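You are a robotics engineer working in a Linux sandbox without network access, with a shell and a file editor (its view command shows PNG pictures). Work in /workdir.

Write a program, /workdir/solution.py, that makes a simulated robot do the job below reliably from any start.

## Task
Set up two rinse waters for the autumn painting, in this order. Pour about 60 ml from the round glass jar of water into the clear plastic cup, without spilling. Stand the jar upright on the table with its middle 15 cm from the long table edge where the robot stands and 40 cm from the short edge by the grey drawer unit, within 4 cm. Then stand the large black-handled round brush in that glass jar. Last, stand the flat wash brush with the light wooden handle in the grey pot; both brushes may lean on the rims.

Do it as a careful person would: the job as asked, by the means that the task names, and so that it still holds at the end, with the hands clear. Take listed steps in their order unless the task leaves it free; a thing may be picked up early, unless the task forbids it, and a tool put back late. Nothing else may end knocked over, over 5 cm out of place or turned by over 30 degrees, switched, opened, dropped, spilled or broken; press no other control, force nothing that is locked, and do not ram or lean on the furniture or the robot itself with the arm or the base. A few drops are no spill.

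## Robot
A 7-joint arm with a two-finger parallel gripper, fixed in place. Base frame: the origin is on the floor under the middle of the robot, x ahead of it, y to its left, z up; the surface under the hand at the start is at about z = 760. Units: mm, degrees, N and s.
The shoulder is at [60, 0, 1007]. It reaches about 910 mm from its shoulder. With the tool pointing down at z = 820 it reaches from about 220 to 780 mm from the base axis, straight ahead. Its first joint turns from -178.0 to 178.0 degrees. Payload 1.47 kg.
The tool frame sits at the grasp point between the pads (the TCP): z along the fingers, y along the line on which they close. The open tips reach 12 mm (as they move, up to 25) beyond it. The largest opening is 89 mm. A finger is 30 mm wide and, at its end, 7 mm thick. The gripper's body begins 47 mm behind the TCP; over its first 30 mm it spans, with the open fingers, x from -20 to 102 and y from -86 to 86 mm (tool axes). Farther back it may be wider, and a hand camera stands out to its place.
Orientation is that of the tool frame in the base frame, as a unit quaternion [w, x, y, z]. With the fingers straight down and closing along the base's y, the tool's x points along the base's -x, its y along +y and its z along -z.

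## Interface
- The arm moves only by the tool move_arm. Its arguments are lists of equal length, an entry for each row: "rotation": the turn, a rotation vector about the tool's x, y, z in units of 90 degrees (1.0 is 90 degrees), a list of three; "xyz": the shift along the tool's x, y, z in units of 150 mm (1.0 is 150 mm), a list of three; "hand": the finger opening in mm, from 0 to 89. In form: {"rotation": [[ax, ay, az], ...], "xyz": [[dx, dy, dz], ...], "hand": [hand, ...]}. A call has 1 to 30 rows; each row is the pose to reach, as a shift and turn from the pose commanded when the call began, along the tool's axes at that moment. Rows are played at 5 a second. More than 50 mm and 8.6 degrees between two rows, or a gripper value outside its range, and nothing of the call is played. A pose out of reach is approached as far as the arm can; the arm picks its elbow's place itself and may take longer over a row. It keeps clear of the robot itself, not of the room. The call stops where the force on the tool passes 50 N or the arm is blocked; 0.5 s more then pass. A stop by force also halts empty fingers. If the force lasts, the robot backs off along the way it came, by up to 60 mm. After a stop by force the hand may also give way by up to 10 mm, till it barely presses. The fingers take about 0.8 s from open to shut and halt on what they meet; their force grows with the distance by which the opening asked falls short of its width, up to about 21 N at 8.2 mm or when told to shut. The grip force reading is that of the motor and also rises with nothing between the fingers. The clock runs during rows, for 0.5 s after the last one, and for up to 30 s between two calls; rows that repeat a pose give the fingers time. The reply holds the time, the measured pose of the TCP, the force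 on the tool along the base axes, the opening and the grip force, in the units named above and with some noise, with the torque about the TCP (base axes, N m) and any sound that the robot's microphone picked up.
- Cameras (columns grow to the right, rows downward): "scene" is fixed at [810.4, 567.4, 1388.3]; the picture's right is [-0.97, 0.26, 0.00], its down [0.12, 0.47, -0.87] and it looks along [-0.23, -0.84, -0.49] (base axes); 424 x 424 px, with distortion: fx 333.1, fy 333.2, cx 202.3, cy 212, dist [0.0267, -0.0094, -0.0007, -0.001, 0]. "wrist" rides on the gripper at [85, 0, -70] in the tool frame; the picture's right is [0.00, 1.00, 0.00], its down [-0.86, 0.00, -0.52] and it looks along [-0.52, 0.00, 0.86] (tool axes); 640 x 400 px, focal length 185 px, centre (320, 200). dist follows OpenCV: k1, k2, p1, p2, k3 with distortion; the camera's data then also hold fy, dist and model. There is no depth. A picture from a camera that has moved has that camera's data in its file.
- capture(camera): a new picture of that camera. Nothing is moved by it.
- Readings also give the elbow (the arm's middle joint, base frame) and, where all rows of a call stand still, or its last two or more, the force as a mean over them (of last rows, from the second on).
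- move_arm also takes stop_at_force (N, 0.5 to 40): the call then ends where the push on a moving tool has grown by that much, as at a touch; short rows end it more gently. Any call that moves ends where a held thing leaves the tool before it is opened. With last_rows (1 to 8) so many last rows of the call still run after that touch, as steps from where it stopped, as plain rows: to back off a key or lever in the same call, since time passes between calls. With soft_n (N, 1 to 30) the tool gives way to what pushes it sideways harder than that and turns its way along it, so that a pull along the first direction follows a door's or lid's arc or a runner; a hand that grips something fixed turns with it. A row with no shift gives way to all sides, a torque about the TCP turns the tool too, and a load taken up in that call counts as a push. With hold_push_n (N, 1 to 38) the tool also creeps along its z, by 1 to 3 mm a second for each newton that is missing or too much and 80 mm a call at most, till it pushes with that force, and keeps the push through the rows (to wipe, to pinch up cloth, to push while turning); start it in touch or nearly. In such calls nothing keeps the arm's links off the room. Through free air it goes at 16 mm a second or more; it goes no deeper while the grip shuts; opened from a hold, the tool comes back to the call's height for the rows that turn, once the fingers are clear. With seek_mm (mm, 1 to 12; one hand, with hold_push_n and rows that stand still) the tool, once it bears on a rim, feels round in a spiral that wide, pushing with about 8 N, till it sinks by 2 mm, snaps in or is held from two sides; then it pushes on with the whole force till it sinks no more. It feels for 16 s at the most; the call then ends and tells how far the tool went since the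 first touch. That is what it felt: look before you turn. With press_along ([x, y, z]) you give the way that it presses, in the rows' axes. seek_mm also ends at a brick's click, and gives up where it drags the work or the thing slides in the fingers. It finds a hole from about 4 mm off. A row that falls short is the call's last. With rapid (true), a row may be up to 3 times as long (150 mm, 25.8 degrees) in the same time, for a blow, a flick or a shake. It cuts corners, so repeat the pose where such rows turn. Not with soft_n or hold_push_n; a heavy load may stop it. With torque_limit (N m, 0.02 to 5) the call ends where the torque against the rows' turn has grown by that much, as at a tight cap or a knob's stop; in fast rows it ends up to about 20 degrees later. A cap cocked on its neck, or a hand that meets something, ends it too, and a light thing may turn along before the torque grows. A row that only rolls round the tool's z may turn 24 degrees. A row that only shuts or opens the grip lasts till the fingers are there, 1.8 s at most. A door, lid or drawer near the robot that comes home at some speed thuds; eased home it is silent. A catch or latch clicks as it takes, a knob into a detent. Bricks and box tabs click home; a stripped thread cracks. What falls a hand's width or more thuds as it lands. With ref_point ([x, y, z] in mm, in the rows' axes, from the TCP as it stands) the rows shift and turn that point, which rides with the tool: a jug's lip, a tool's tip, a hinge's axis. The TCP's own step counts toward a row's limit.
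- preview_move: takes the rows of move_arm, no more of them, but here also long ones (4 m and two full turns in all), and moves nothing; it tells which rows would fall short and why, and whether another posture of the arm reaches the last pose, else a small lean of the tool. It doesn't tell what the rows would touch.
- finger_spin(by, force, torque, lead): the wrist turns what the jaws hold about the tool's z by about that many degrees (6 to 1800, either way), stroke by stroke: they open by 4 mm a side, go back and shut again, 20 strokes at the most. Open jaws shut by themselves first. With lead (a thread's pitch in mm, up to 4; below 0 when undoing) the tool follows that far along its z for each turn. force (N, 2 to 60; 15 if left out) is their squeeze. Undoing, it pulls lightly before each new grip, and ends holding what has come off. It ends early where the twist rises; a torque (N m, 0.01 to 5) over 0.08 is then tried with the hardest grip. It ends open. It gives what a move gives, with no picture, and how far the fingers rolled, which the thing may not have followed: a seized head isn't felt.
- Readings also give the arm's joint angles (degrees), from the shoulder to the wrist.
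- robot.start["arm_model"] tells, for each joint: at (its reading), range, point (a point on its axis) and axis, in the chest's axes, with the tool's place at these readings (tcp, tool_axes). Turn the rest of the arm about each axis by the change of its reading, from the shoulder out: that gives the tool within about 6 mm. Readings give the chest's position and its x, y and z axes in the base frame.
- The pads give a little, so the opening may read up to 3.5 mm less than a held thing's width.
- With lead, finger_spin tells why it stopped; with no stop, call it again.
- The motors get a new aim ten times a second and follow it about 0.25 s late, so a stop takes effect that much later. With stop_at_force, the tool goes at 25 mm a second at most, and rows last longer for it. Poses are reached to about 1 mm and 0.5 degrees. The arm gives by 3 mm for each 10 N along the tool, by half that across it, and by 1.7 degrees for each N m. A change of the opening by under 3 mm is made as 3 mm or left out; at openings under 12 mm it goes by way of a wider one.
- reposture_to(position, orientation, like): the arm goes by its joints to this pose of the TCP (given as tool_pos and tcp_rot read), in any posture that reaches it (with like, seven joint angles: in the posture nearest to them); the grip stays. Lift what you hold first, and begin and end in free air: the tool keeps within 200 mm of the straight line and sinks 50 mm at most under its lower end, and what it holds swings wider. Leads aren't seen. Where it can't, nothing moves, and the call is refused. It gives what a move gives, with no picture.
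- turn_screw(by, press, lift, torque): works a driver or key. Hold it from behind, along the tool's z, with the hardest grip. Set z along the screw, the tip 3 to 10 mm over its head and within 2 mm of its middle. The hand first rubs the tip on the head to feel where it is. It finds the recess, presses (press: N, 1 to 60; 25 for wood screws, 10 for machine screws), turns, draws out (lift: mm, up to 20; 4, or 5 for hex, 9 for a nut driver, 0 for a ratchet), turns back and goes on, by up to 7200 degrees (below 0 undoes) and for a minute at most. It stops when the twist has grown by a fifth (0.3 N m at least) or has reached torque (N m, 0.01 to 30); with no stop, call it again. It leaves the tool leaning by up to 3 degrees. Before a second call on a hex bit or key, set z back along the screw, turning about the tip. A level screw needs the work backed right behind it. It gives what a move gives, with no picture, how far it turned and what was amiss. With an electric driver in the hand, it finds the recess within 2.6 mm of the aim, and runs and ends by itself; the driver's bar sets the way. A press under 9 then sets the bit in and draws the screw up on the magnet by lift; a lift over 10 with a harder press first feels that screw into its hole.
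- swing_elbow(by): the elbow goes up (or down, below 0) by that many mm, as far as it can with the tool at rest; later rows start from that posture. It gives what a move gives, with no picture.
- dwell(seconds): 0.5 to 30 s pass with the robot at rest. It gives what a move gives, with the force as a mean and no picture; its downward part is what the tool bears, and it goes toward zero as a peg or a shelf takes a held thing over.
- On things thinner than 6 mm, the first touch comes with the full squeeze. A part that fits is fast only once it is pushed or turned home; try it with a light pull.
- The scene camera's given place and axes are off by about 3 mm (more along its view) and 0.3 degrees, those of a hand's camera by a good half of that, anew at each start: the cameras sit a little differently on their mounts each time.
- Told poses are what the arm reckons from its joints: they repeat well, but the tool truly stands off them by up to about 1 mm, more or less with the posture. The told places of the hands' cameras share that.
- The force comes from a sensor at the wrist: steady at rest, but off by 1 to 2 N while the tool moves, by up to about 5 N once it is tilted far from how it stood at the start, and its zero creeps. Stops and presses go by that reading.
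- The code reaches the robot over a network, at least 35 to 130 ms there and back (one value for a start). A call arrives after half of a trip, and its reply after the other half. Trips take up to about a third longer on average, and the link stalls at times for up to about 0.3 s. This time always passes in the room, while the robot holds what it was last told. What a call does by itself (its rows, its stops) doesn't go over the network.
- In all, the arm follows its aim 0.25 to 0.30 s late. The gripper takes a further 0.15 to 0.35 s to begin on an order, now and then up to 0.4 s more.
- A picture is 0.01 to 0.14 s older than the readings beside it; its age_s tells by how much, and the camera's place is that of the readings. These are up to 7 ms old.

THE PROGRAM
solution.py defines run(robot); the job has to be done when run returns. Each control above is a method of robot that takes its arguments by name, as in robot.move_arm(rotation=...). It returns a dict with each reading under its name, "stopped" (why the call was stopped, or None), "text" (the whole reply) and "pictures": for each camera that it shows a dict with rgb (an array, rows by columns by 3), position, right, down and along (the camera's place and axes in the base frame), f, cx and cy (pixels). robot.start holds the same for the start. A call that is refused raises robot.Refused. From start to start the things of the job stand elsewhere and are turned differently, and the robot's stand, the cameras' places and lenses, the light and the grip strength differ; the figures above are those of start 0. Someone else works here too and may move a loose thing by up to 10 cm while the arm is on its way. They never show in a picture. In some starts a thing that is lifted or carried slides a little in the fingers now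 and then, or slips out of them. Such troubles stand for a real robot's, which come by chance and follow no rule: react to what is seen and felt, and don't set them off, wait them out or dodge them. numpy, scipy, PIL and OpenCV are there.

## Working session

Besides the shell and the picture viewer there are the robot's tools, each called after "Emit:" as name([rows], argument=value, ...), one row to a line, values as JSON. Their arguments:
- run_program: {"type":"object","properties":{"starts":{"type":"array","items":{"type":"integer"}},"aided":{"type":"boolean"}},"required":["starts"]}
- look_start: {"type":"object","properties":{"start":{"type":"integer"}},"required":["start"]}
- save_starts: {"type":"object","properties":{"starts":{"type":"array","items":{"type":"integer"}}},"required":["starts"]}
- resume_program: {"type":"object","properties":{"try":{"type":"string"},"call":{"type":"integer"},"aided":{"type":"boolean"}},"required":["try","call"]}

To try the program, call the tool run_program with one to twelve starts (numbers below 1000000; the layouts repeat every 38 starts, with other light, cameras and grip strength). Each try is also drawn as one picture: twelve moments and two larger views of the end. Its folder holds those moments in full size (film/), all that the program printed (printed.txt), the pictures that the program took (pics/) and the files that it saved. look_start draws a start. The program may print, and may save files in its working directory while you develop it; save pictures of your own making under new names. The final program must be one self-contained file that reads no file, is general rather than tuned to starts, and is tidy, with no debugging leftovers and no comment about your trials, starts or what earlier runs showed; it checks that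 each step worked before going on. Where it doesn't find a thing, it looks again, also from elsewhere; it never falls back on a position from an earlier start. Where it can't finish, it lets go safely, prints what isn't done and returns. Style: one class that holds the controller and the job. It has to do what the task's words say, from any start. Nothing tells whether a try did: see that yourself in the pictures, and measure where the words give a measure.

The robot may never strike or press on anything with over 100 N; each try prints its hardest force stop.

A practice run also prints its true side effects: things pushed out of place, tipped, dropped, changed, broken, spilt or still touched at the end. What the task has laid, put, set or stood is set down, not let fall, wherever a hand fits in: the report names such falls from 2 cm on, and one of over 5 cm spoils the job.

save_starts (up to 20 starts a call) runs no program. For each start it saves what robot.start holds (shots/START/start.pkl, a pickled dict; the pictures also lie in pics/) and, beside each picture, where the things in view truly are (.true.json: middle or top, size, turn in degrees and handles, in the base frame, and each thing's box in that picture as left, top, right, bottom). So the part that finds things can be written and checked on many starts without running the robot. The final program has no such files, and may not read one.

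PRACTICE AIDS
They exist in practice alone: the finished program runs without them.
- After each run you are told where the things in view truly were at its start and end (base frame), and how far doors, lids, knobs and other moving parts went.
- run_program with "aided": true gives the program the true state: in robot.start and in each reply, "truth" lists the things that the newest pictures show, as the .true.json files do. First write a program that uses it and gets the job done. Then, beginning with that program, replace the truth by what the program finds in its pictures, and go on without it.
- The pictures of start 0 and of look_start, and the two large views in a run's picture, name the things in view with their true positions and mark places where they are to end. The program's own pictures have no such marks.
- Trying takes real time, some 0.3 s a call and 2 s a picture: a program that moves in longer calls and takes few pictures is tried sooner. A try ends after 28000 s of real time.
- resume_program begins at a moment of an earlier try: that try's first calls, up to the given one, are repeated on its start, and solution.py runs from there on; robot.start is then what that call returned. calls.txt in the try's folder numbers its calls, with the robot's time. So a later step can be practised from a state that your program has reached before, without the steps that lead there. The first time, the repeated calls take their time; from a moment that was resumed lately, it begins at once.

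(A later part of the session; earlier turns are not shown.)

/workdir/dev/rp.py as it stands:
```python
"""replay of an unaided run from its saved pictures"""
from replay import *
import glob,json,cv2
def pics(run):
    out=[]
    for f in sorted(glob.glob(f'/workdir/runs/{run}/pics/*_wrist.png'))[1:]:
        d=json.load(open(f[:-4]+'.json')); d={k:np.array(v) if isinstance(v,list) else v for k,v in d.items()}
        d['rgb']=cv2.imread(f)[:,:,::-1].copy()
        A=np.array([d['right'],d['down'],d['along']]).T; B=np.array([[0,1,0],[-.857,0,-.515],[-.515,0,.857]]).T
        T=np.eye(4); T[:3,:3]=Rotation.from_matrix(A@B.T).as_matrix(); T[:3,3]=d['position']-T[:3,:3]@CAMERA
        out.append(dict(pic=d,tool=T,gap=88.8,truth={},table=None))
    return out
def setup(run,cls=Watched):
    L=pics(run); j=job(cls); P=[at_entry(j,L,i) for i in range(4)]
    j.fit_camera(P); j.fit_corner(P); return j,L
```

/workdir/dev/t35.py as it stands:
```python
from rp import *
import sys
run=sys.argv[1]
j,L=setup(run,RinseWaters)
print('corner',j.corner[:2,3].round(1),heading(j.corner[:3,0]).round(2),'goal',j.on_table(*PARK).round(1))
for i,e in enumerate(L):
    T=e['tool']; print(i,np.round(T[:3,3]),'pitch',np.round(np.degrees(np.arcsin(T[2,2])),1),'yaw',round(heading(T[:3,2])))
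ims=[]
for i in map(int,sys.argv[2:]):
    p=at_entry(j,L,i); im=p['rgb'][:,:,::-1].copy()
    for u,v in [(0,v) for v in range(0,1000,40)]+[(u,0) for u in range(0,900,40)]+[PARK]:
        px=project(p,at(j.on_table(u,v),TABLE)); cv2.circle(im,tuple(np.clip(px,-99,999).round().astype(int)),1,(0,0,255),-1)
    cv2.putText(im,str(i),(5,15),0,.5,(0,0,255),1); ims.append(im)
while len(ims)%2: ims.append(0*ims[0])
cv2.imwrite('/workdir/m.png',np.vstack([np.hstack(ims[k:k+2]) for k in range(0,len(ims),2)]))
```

Emit:
run_program(starts=[339857,361563,383304,404983,426722,448421,470122,491859,513558,535297,556996,578696])

```text
start 339857: the program ran to its end; ended at 241 s after 112 calls; force stops 0; side effects: none; picture: runs/037_start339857/film.png
truly, at the start (base frame, mm): glass water jar middle [943.0, 20.0, 808.0], turned -38.0 degrees; clear plastic cup middle [248.0, -101.0, 808.0], turned -18.0 degrees; painting table front top [325.0, 180.0, 760.0], turned -90.0 degrees; large round brush middle [517.0, 25.0, 766.0], turned 82.0 degrees; flat wash brush middle [603.0, -462.0, 766.0], turned 92.0 degrees; grey brush pot middle [316.0, -486.0, 820.0], turned -174.0 degrees; colour swatch panel middle [520.0, -340.0, 762.0], turned -93.0 degrees
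truly, at the end (base frame, mm): glass water jar middle [341.0, -307.0, 808.0], turned -157.0 degrees; clear plastic cup middle [248.0, -101.0, 808.0], turned -18.0 degrees; painting table front top [325.0, 180.0, 760.0], turned -90.0 degrees; large round brush middle [320.0, -330.0, 865.0], turned 46.0 degrees; flat wash brush middle [333.0, -475.0, 854.0], turned 29.0 degrees; grey brush pot middle [316.0, -486.0, 820.0], turned -174.0 degrees; colour swatch panel middle [520.0, -340.0, 762.0], turned -93.0 degrees
truly, parts that move: easel top clamp slides from 0 (shut) to 85 (open) mm: -0 at the start, -0 to -0 on the way, -0 at the end; easel frame turns from 33 (shut) to 60 (open) degrees: 33.2 at the start, 33.2 to 33.2 on the way, 33.2 at the end; easel prop turns from 0 (shut) to -30 (open) degrees: 0.2 at the start, 0.2 to 0.2 on the way, 0.2 at the end; water spray bottle trigger turns from 0 (shut) to 20 (open) degrees: -0 at the start, -0 to -0 on the way, -0 at the end; dial turns from 0 (shut) to 355 (open) degrees: 0 at the start, 0 to 0 on the way, 0 at the end
Done, with about 60 ml in the cup.

start 361563: the program ran to its end; ended at 226 s after 108 calls; force stops 0; side effects: none; picture: runs/037_start361563/film.png
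truly, at the start (base frame, mm): glass water jar middle [815.0, -125.0, 808.0], turned -46.0 degrees; clear plastic cup middle [230.0, 144.0, 808.0], turned 74.0 degrees; painting table front top [325.0, 280.0, 760.0], turned -90.0 degrees; large round brush middle [517.0, 125.0, 766.0], turned 82.0 degrees; flat wash brush middle [580.0, -450.0, 766.0], turned 86.0 degrees; grey brush pot middle [353.0, -340.0, 820.0], turned -4.0 degrees
truly, at the end (base frame, mm): glass water jar middle [340.0, -209.0, 808.0], turned -117.0 degrees; clear plastic cup middle [230.0, 144.0, 808.0], turned 74.0 degrees; painting table front top [325.0, 280.0, 760.0], turned -90.0 degrees; large round brush middle [317.0, -230.0, 866.0], turned 46.0 degrees; flat wash brush middle [338.0, -354.0, 854.0], turned -136.0 degrees; grey brush pot middle [353.0, -341.0, 820.0], turned -4.0 degrees; colour swatch panel middle [520.0, -240.0, 762.0], turned -93.0 degrees; rigger brush middle [490.0, -450.0, 763.0], turned 88.0 degrees; fine round brush middle [535.0, -450.0, 763.0], turned 93.0 degrees
truly, parts that move: water spray bottle trigger turns from 0 (shut) to 20 (open) degrees: -0 at the start, -0 to -0 on the way, -0 at the end; easel frame turns from 33 (shut) to 60 (open) degrees: 33.2 at the start, 33.2 to 33.2 on the way, 33.2 at the end; easel top clamp slides from 0 (shut) to 85 (open) mm: -0 at the start, -0 to -0 on the way, -0 at the end; dial turns from 0 (shut) to 355 (open) degrees: 0 at the start, 0 to 0 on the way, 0 at the end
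Done, with about 60 ml in the cup.

start 383304: the program ran to its end; ended at 235 s after 107 calls; force stops 0; side effects: none; picture: runs/037_start383304/film.png
truly, at the start (base frame, mm): glass water jar middle [830.0, -231.0, 808.0], turned -166.0 degrees; clear plastic cup middle [335.0, 77.0, 808.0], turned 20.0 degrees; painting table front top [325.0, 180.0, 760.0], turned -90.0 degrees; large round brush middle [517.0, 25.0, 766.0], turned 82.0 degrees; flat wash brush middle [605.0, -594.0, 766.0], turned 90.0 degrees; grey brush pot middle [238.0, -497.0, 820.0], turned -78.0 degrees
truly, at the end (base frame, mm): glass water jar middle [341.0, -308.0, 808.0], turned -149.0 degrees; clear plastic cup middle [335.0, 77.0, 808.0], turned 20.0 degrees; painting table front top [325.0, 180.0, 760.0], turned -90.0 degrees; large round brush middle [319.0, -330.0, 866.0], turned 45.0 degrees; flat wash brush middle [223.0, -511.0, 854.0], turned -136.0 degrees; grey brush pot middle [238.0, -497.0, 820.0], turned -78.0 degrees; colour swatch panel middle [520.0, -340.0, 762.0], turned -93.0 degrees
truly, parts that move: easel frame turns from 33 (shut) to 60 (open) degrees: 33.2 at the start, 33.2 to 33.2 on the way, 33.2 at the end; easel top clamp slides from 0 (shut) to 85 (open) mm: -0 at the start, -0 to -0 on the way, -0 at the end; easel prop turns from 0 (shut) to -30 (open) degrees: 0.2 at the start, 0.2 to 0.2 on the way, 0.2 at the end; dial turns from 0 (shut) to 355 (open) degrees: 0 at the start, 0 to 0 on the way, 0 at the end; water spray bottle trigger turns from 0 (shut) to 20 (open) degrees: -0 at the start, -0 to -0 on the way, -0 at the end
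Done, with about 63 ml in the cup.

start 404983: the program ran to its end; ended at 258 s after 127 calls; force stops 0; side effects: none; picture: runs/037_start404983/film.png
truly, at the start (base frame, mm): glass water jar middle [949.0, -8.0, 808.0], turned -118.0 degrees; clear plastic cup middle [397.0, 128.0, 808.0], turned 129.0 degrees; painting table front top [325.0, 480.0, 760.0], turned -90.0 degrees; large round brush middle [517.0, 325.0, 766.0], turned 82.0 degrees; flat wash brush middle [442.0, -309.0, 766.0], turned -90.0 degrees; grey brush pot middle [356.0, -257.0, 820.0], turned 107.0 degrees; rigger brush middle [490.0, -250.0, 763.0], turned 88.0 degrees; fine round brush middle [535.0, -250.0, 763.0], turned 93.0 degrees; water spray bottle trigger middle [709.0, -301.0, 940.0], turned to -0.0 degrees (shut 0.0, open 20.0)
truly, at the end (base frame, mm): glass water jar middle [338.0, -10.0, 808.0], turned -55.0 degrees; clear plastic cup middle [397.0, 128.0, 808.0], turned 129.0 degrees; painting table front top [325.0, 480.0, 760.0], turned -90.0 degrees; large round brush middle [332.0, 21.0, 865.0], turned -78.0 degrees; flat wash brush middle [345.0, -274.0, 854.0], turned -123.0 degrees; grey brush pot middle [356.0, -257.0, 820.0], turned 107.0 degrees; colour swatch panel middle [520.0, -40.0, 762.0], turned -93.0 degrees
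truly, parts that move: water spray bottle trigger turns from 0 (shut) to 20 (open) degrees: -0 at the start, -0 to -0 on the way, -0 at the end; dial turns from 0 (shut) to 355 (open) degrees: 0 at the start, 0 to 0 on the way, 0 at the end; easel frame turns from 33 (shut) to 60 (open) degrees: 33.2 at the start, 33.2 to 33.2 on the way, 33.2 at the end
Setback: the round brush is not where it was
Setback: the round brush is not seen inside the jar
Done, with about 59 ml in the cup.

start 426722: the program ran to its end; ended at 224 s after 108 calls; force stops 0; side effects: none; picture: runs/037_start426722/film.png
truly, at the start (base frame, mm): glass water jar middle [930.0, -58.0, 808.0], turned 40.0 degrees; clear plastic cup middle [336.0, -30.0, 808.0], turned 14.0 degrees; painting table front top [325.0, 280.0, 760.0], turned -90.0 degrees; large round brush middle [517.0, 125.0, 766.0], turned 82.0 degrees; flat wash brush middle [595.0, -445.0, 766.0], turned 103.0 degrees; grey brush pot middle [257.0, -430.0, 820.0], turned 59.0 degrees
truly, at the end (base frame, mm): glass water jar middle [340.0, -210.0, 808.0], turned 140.0 degrees; clear plastic cup middle [336.0, -30.0, 808.0], turned 14.0 degrees; painting table front top [325.0, 280.0, 760.0], turned -90.0 degrees; large round brush middle [316.0, -231.0, 865.0], turned 44.0 degrees; flat wash brush middle [274.0, -419.0, 854.0], turned 32.0 degrees; grey brush pot middle [257.0, -430.0, 820.0], turned 59.0 degrees; colour swatch panel middle [520.0, -240.0, 762.0], turned -93.0 degrees
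truly, parts that move: water spray bottle trigger turns from 0 (shut) to 20 (open) degrees: -0 at the start, -0 to -0 on the way, -0 at the end; easel frame turns from 33 (shut) to 60 (open) degrees: 33.2 at the start, 33.2 to 33.2 on the way, 33.2 at the end; easel top clamp slides from 0 (shut) to 85 (open) mm: -0 at the start, -0 to -0 on the way, -0 at the end; dial turns from 0 (shut) to 355 (open) degrees: 0 at the start, 0 to 0 on the way, 0 at the end
Done, with about 61 ml in the cup.

start 448421: the program ran to its end; ended at 246 s after 129 calls; force stops 0; side effects: none; picture: runs/037_start448421/film.png
truly, at the start (base frame, mm): glass water jar middle [746.0, -211.0, 808.0], turned -21.0 degrees; clear plastic cup middle [392.0, -125.0, 808.0], turned -127.0 degrees; painting table front top [325.0, 180.0, 760.0], turned -90.0 degrees; large round brush middle [517.0, 25.0, 766.0], turned 82.0 degrees; flat wash brush middle [580.0, -550.0, 766.0], turned 86.0 degrees; grey brush pot middle [333.0, -539.0, 820.0], turned 106.0 degrees
truly, at the end (base frame, mm): glass water jar middle [341.0, -309.0, 808.0], turned 0.0 degrees; clear plastic cup middle [392.0, -125.0, 808.0], turned -127.0 degrees; painting table front top [325.0, 180.0, 760.0], turned -90.0 degrees; large round brush middle [313.0, -325.0, 865.0], turned 31.0 degrees; flat wash brush middle [353.0, -538.0, 854.0], turned 0.0 degrees; grey brush pot middle [333.0, -539.0, 820.0], turned 106.0 degrees; colour swatch panel middle [520.0, -340.0, 762.0], turned -93.0 degrees
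truly, parts that move: water spray bottle trigger turns from 0 (shut) to 20 (open) degrees: -0 at the start, -0 to -0 on the way, -0 at the end; easel frame turns from 33 (shut) to 60 (open) degrees: 33.2 at the start, 33.2 to 33.2 on the way, 33.2 at the end; dial turns from 0 (shut) to 355 (open) degrees: 0 at the start, 0 to 0 on the way, 0 at the end
Setback: the jar left the fingers
Done, with about 60 ml in the cup.

start 470122: the program ran to its end; ended at 221 s after 106 calls; force stops 0; side effects: none; picture: runs/037_start470122/film.png
truly, at the start (base frame, mm): glass water jar middle [709.0, -230.0, 808.0], turned 55.0 degrees; clear plastic cup middle [382.0, -65.0, 808.0], turned 13.0 degrees; painting table front top [325.0, 180.0, 760.0], turned -90.0 degrees; large round brush middle [517.0, 25.0, 766.0], turned 82.0 degrees; flat wash brush middle [580.0, -550.0, 766.0], turned 86.0 degrees; grey brush pot middle [343.0, -570.0, 820.0], turned -148.0 degrees; colour swatch panel middle [520.0, -340.0, 762.0], turned -93.0 degrees
truly, at the end (base frame, mm): glass water jar middle [341.0, -307.0, 808.0], turned 70.0 degrees; clear plastic cup middle [382.0, -65.0, 808.0], turned 13.0 degrees; painting table front top [325.0, 180.0, 760.0], turned -90.0 degrees; large round brush middle [319.0, -330.0, 865.0], turned 44.0 degrees; flat wash brush middle [363.0, -570.0, 854.0], turned 0.0 degrees; grey brush pot middle [343.0, -570.0, 820.0], turned -148.0 degrees; colour swatch panel middle [520.0, -340.0, 762.0], turned -93.0 degrees
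truly, parts that move: water spray bottle trigger turns from 0 (shut) to 20 (open) degrees: -0 at the start, -0 to -0 on the way, -0 at the end; easel frame turns from 33 (shut) to 60 (open) degrees: 33.2 at the start, 33.2 to 33.2 on the way, 33.2 at the end; easel top clamp slides from 0 (shut) to 85 (open) mm: -0 at the start, -0 to -0 on the way, -0 at the end; dial turns from 0 (shut) to 355 (open) degrees: 0 at the start, 0 to 0 on the way, 0 at the end
Done, with about 60 ml in the cup.

start 491859: the program ran to its end; ended at 257 s after 113 calls; force stops 0; side effects: none; picture: runs/037_start491859/film.png
truly, at the start (base frame, mm): glass water jar middle [935.0, -128.0, 808.0], turned 81.0 degrees; clear plastic cup middle [295.0, 150.0, 808.0], turned -172.0 degrees; painting table front top [325.0, 230.0, 760.0], turned -90.0 degrees; large round brush middle [517.0, 75.0, 766.0], turned 82.0 degrees; flat wash brush middle [443.0, -403.0, 766.0], turned 95.0 degrees; grey brush pot middle [269.0, -555.0, 820.0], turned 6.0 degrees
truly, at the end (base frame, mm): glass water jar middle [340.0, -262.0, 808.0], turned 150.0 degrees; clear plastic cup middle [295.0, 150.0, 808.0], turned -172.0 degrees; painting table front top [325.0, 230.0, 760.0], turned -90.0 degrees; large round brush middle [318.0, -284.0, 865.0], turned 47.0 degrees; flat wash brush middle [254.0, -568.0, 854.0], turned -136.0 degrees; grey brush pot middle [269.0, -555.0, 820.0], turned 5.0 degrees; colour swatch panel middle [520.0, -290.0, 762.0], turned -93.0 degrees
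truly, parts that move: easel frame turns from 33 (shut) to 60 (open) degrees: 33.2 at the start, 33.2 to 33.2 on the way, 33.2 at the end; easel top clamp slides from 0 (shut) to 85 (open) mm: -0 at the start, -0 to -0 on the way, -0 at the end; easel prop turns from 0 (shut) to -30 (open) degrees: 0.2 at the start, 0.2 to 0.2 on the way, 0.2 at the end; water spray bottle trigger turns from 0 (shut) to 20 (open) degrees: -0 at the start, -0 to -0 on the way, -0 at the end
Done, with about 59 ml in the cup.

start 513558: the program ran to its end; ended at 344 s after 174 calls; force stops 0; side effects: none; picture: runs/037_start513558/film.png
truly, at the start (base frame, mm): glass water jar middle [802.0, -158.0, 808.0], turned 44.0 degrees; clear plastic cup middle [366.0, 185.0, 808.0], turned -152.0 degrees; painting table front top [375.0, 230.0, 760.0], turned -90.0 degrees; large round brush middle [567.0, 75.0, 766.0], turned 82.0 degrees; flat wash brush middle [630.0, -500.0, 766.0], turned 86.0 degrees; grey brush pot middle [295.0, -524.0, 820.0], turned -78.0 degrees
truly, at the end (base frame, mm): glass water jar middle [390.0, -258.0, 808.0], turned 80.0 degrees; clear plastic cup middle [366.0, 185.0, 808.0], turned -152.0 degrees; painting table front top [375.0, 230.0, 760.0], turned -90.0 degrees; large round brush middle [369.0, -282.0, 866.0], turned 46.0 degrees; flat wash brush middle [319.0, -525.0, 854.0], turned 1.0 degrees; grey brush pot middle [299.0, -526.0, 820.0], turned -75.0 degrees; colour swatch panel middle [570.0, -290.0, 762.0], turned -93.0 degrees
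truly, parts that move: water spray bottle trigger turns from 0 (shut) to 20 (open) degrees: -0 at the start, -0 to -0 on the way, -0 at the end; easel frame turns from 33 (shut) to 60 (open) degrees: 33.2 at the start, 33.2 to 33.2 on the way, 33.2 at the end; easel top clamp slides from 0 (shut) to 85 (open) mm: -0 at the start, -0 to -0 on the way, -0 at the end; dial turns from 0 (shut) to 355 (open) degrees: 0 at the start, 0 to 0 on the way, 0 at the end
Setback: the jar slid too far in the fingers
Setback: the round brush left the fingers
Done, with about 61 ml in the cup.

start 535297: the program ran to its end; ended at 226 s after 108 calls; force stops 0; side effects: none; picture: runs/037_start535297/film.png
truly, at the start (base frame, mm): glass water jar middle [918.0, -8.0, 808.0], turned 152.0 degrees; clear plastic cup middle [372.0, -168.0, 808.0], turned -131.0 degrees; painting table front top [325.0, 180.0, 760.0], turned -90.0 degrees; large round brush middle [517.0, 25.0, 766.0], turned 82.0 degrees; flat wash brush middle [603.0, -568.0, 766.0], turned 95.0 degrees; grey brush pot middle [368.0, -581.0, 820.0], turned 110.0 degrees; autumn painting middle [648.0, 297.0, 898.0], turned -90.0 degrees; easel frame middle [654.0, 284.0, 887.0], turned to 33.2 degrees (shut 33.0, open 60.0); grey drawing board middle [678.0, 351.0, 908.0], turned -90.0 degrees
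truly, at the end (base frame, mm): glass water jar middle [341.0, -310.0, 808.0], turned 166.0 degrees; clear plastic cup middle [372.0, -168.0, 808.0], turned -131.0 degrees; painting table front top [325.0, 180.0, 760.0], turned -90.0 degrees; large round brush middle [314.0, -327.0, 865.0], turned 31.0 degrees; flat wash brush middle [388.0, -581.0, 854.0], turned 2.0 degrees; grey brush pot middle [368.0, -581.0, 820.0], turned 110.0 degrees; colour swatch panel middle [520.0, -340.0, 762.0], turned -93.0 degrees
truly, parts that move: easel frame turns from 33 (shut) to 60 (open) degrees: 33.2 at the start, 33.2 to 33.2 on the way, 33.2 at the end; easel top clamp slides from 0 (shut) to 85 (open) mm: -0 at the start, -0 to -0 on the way, -0 at the end; easel prop turns from 0 (shut) to -30 (open) degrees: 0.2 at the start, 0.2 to 0.2 on the way, 0.2 at the end; water spray bottle trigger turns from 0 (shut) to 20 (open) degrees: -0 at the start, -0 to -0 on the way, -0 at the end; dial turns from 0 (shut) to 355 (open) degrees: 0 at the start, 0 to 0 on the way, 0 at the end
Done, with about 60 ml in the cup.

start 556996: the program ran to its end; ended at 235 s after 111 calls; force stops 0; side effects: none; picture: runs/037_start556996/film.png
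truly, at the start (base frame, mm): glass water jar middle [958.0, -54.0, 808.0], turned -94.0 degrees; clear plastic cup middle [284.0, -84.0, 808.0], turned 61.0 degrees; painting table front top [325.0, 280.0, 760.0], turned -90.0 degrees; large round brush middle [517.0, 125.0, 766.0], turned 82.0 degrees; flat wash brush middle [580.0, -450.0, 766.0], turned 86.0 degrees; grey brush pot middle [346.0, -462.0, 820.0], turned -27.0 degrees
truly, at the end (base frame, mm): glass water jar middle [340.0, -210.0, 808.0], turned 121.0 degrees; clear plastic cup middle [284.0, -84.0, 808.0], turned 61.0 degrees; painting table front top [325.0, 280.0, 760.0], turned -90.0 degrees; large round brush middle [318.0, -233.0, 865.0], turned 45.0 degrees; flat wash brush middle [365.0, -454.0, 854.0], turned 30.0 degrees; grey brush pot middle [346.0, -461.0, 820.0], turned -27.0 degrees; colour swatch panel middle [520.0, -240.0, 762.0], turned -93.0 degrees; rigger brush middle [490.0, -450.0, 763.0], turned 88.0 degrees; fine round brush middle [535.0, -450.0, 763.0], turned 93.0 degrees
truly, parts that move: easel top clamp slides from 0 (shut) to 85 (open) mm: -0 at the start, -0 to -0 on the way, -0 at the end; water spray bottle trigger turns from 0 (shut) to 20 (open) degrees: -0 at the start, -0 to -0 on the way, -0 at the end; easel frame turns from 33 (shut) to 60 (open) degrees: 33.2 at the start, 33.2 to 33.2 on the way, 33.2 at the end; dial turns from 0 (shut) to 355 (open) degrees: 0 at the start, 0 to 0 on the way, 0 at the end
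Done, with about 59 ml in the cup.

start 578696: the program ran to its end; ended at 241 s after 118 calls; force stops 0; side effects: none; picture: runs/037_start578696/film.png
truly, at the start (base frame, mm): glass water jar middle [905.0, -211.0, 808.0], turned -142.0 degrees; clear plastic cup middle [398.0, -139.0, 808.0], turned -83.0 degrees; painting table front top [325.0, 180.0, 760.0], turned -90.0 degrees; large round brush middle [517.0, 25.0, 766.0], turned 82.0 degrees; flat wash brush middle [580.0, -550.0, 766.0], turned 86.0 degrees; grey brush pot middle [404.0, -581.0, 820.0], turned 170.0 degrees; colour swatch panel middle [520.0, -340.0, 762.0], turned -93.0 degrees; blue wash dish middle [690.0, -350.0, 781.0], turned -90.0 degrees
truly, at the end (base frame, mm): glass water jar middle [340.0, -308.0, 808.0], turned -116.0 degrees; clear plastic cup middle [398.0, -139.0, 808.0], turned -83.0 degrees; painting table front top [325.0, 180.0, 760.0], turned -90.0 degrees; large round brush middle [312.0, -325.0, 867.0], turned -151.0 degrees; flat wash brush middle [425.0, -584.0, 854.0], turned 0.0 degrees; grey brush pot middle [404.0, -581.0, 820.0], turned 170.0 degrees; colour swatch panel middle [520.0, -340.0, 762.0], turned -93.0 degrees
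truly, parts that move: water spray bottle trigger turns from 0 (shut) to 20 (open) degrees: -0 at the start, -0 to -0 on the way, -0 at the end; easel frame turns from 33 (shut) to 60 (open) degrees: 33.2 at the start, 33.2 to 33.2 on the way, 33.2 at the end; easel top clamp slides from 0 (shut) to 85 (open) mm: -0 at the start, -0 to -0 on the way, -0 at the end; easel prop turns from 0 (shut) to -30 (open) degrees: 0.2 at the start, 0.2 to 0.2 on the way, 0.2 at the end; dial turns from 0 (shut) to 355 (open) degrees: 0 at the start, 0 to 0 on the way, 0 at the end
Setback: the round brush is not where it was
Done, with about 59 ml in the cup.
```

```bash
cd /workdir/dev; python3 t34.py 037 "{339857:(248,-101),361563:(230,144),383304:(335,77),404983:(397,128),426722:(336,-30),448421:(392,-125),470122:(382,-65),491859:(295,150),513558:(366,185),535297:(372,-168),556996:(284,-84),578696:(398,-139)}"; cp ../m.png ../m3.png; python3 t35.py 037_start578696 16 17 18 19 20 24 | tail -18
```

```text
037_start339857 [(11, 0), (12, 3), (13, 41), (14, 61)]
037_start361563 [(10, None), (11, None), (12, 44), (13, 60)]
037_start383304 [(10, None), (11, None), (12, 45), (13, 62)]
037_start404983 [(10, None), (11, None), (12, 48), (13, 61)]
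037_start426722 [(10, None), (11, None), (12, 42), (13, 61)]
037_start448421 [(15, None), (16, None), (17, 43), (18, 61)]
037_start470122 [(10, None), (11, None), (12, 43), (13, 59)]
037_start491859 [(11, None), (12, None), (13, 46), (14, 60)]
037_start513558 [(11, None), (14, None), (26, None), (28, 35), (29, 62)]
037_start535297 [(10, None), (11, None), (12, 43), (13, 61)]
037_start556996 [(10, 0), (11, 1), (12, 41), (13, 60)]
037_start578696 [(10, None), (11, None), (12, 44), (13, 60)]
16 [ 379.   -9. 1028.] pitch -67.0 yaw 0
17 [509. -29. 911.] pitch -89.7 yaw -162
18 [508. -29. 815.] pitch -89.9 yaw -142
19 [ 431. -112. 1027.] pitch -67.1 yaw 61
20 [471.   7. 912.] pitch -89.5 yaw 122
21 [472.   8. 816.] pitch -89.8 yaw -20
22 [ 396. -362. 1029.] pitch -61.4 yaw -151
23 [ 306. -327. 1047.] pitch -17.2 yaw -150
24 [ 300. -331.  940.] pitch -27.2 yaw -151
25 [ 253. -350. 1107.] pitch -72.1 yaw 25
26 [ 301. -538. 1062.] pitch -49.6 yaw 1
27 [ 563. -467.  915.] pitch -85.1 yaw -94
28 [ 584. -486.  817.] pitch -85.1 yaw -94
29 [ 372. -509. 1048.] pitch -66.9 yaw 0
30 [ 453. -584. 1059.] pitch -28.1 yaw 0
31 [ 447. -584.  928.] pitch -38.2 yaw 0
32 [ 310. -583. 1106.] pitch -72.2 yaw 0
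33 [ 252. -348. 1106.] pitch -72.0 yaw 25
```

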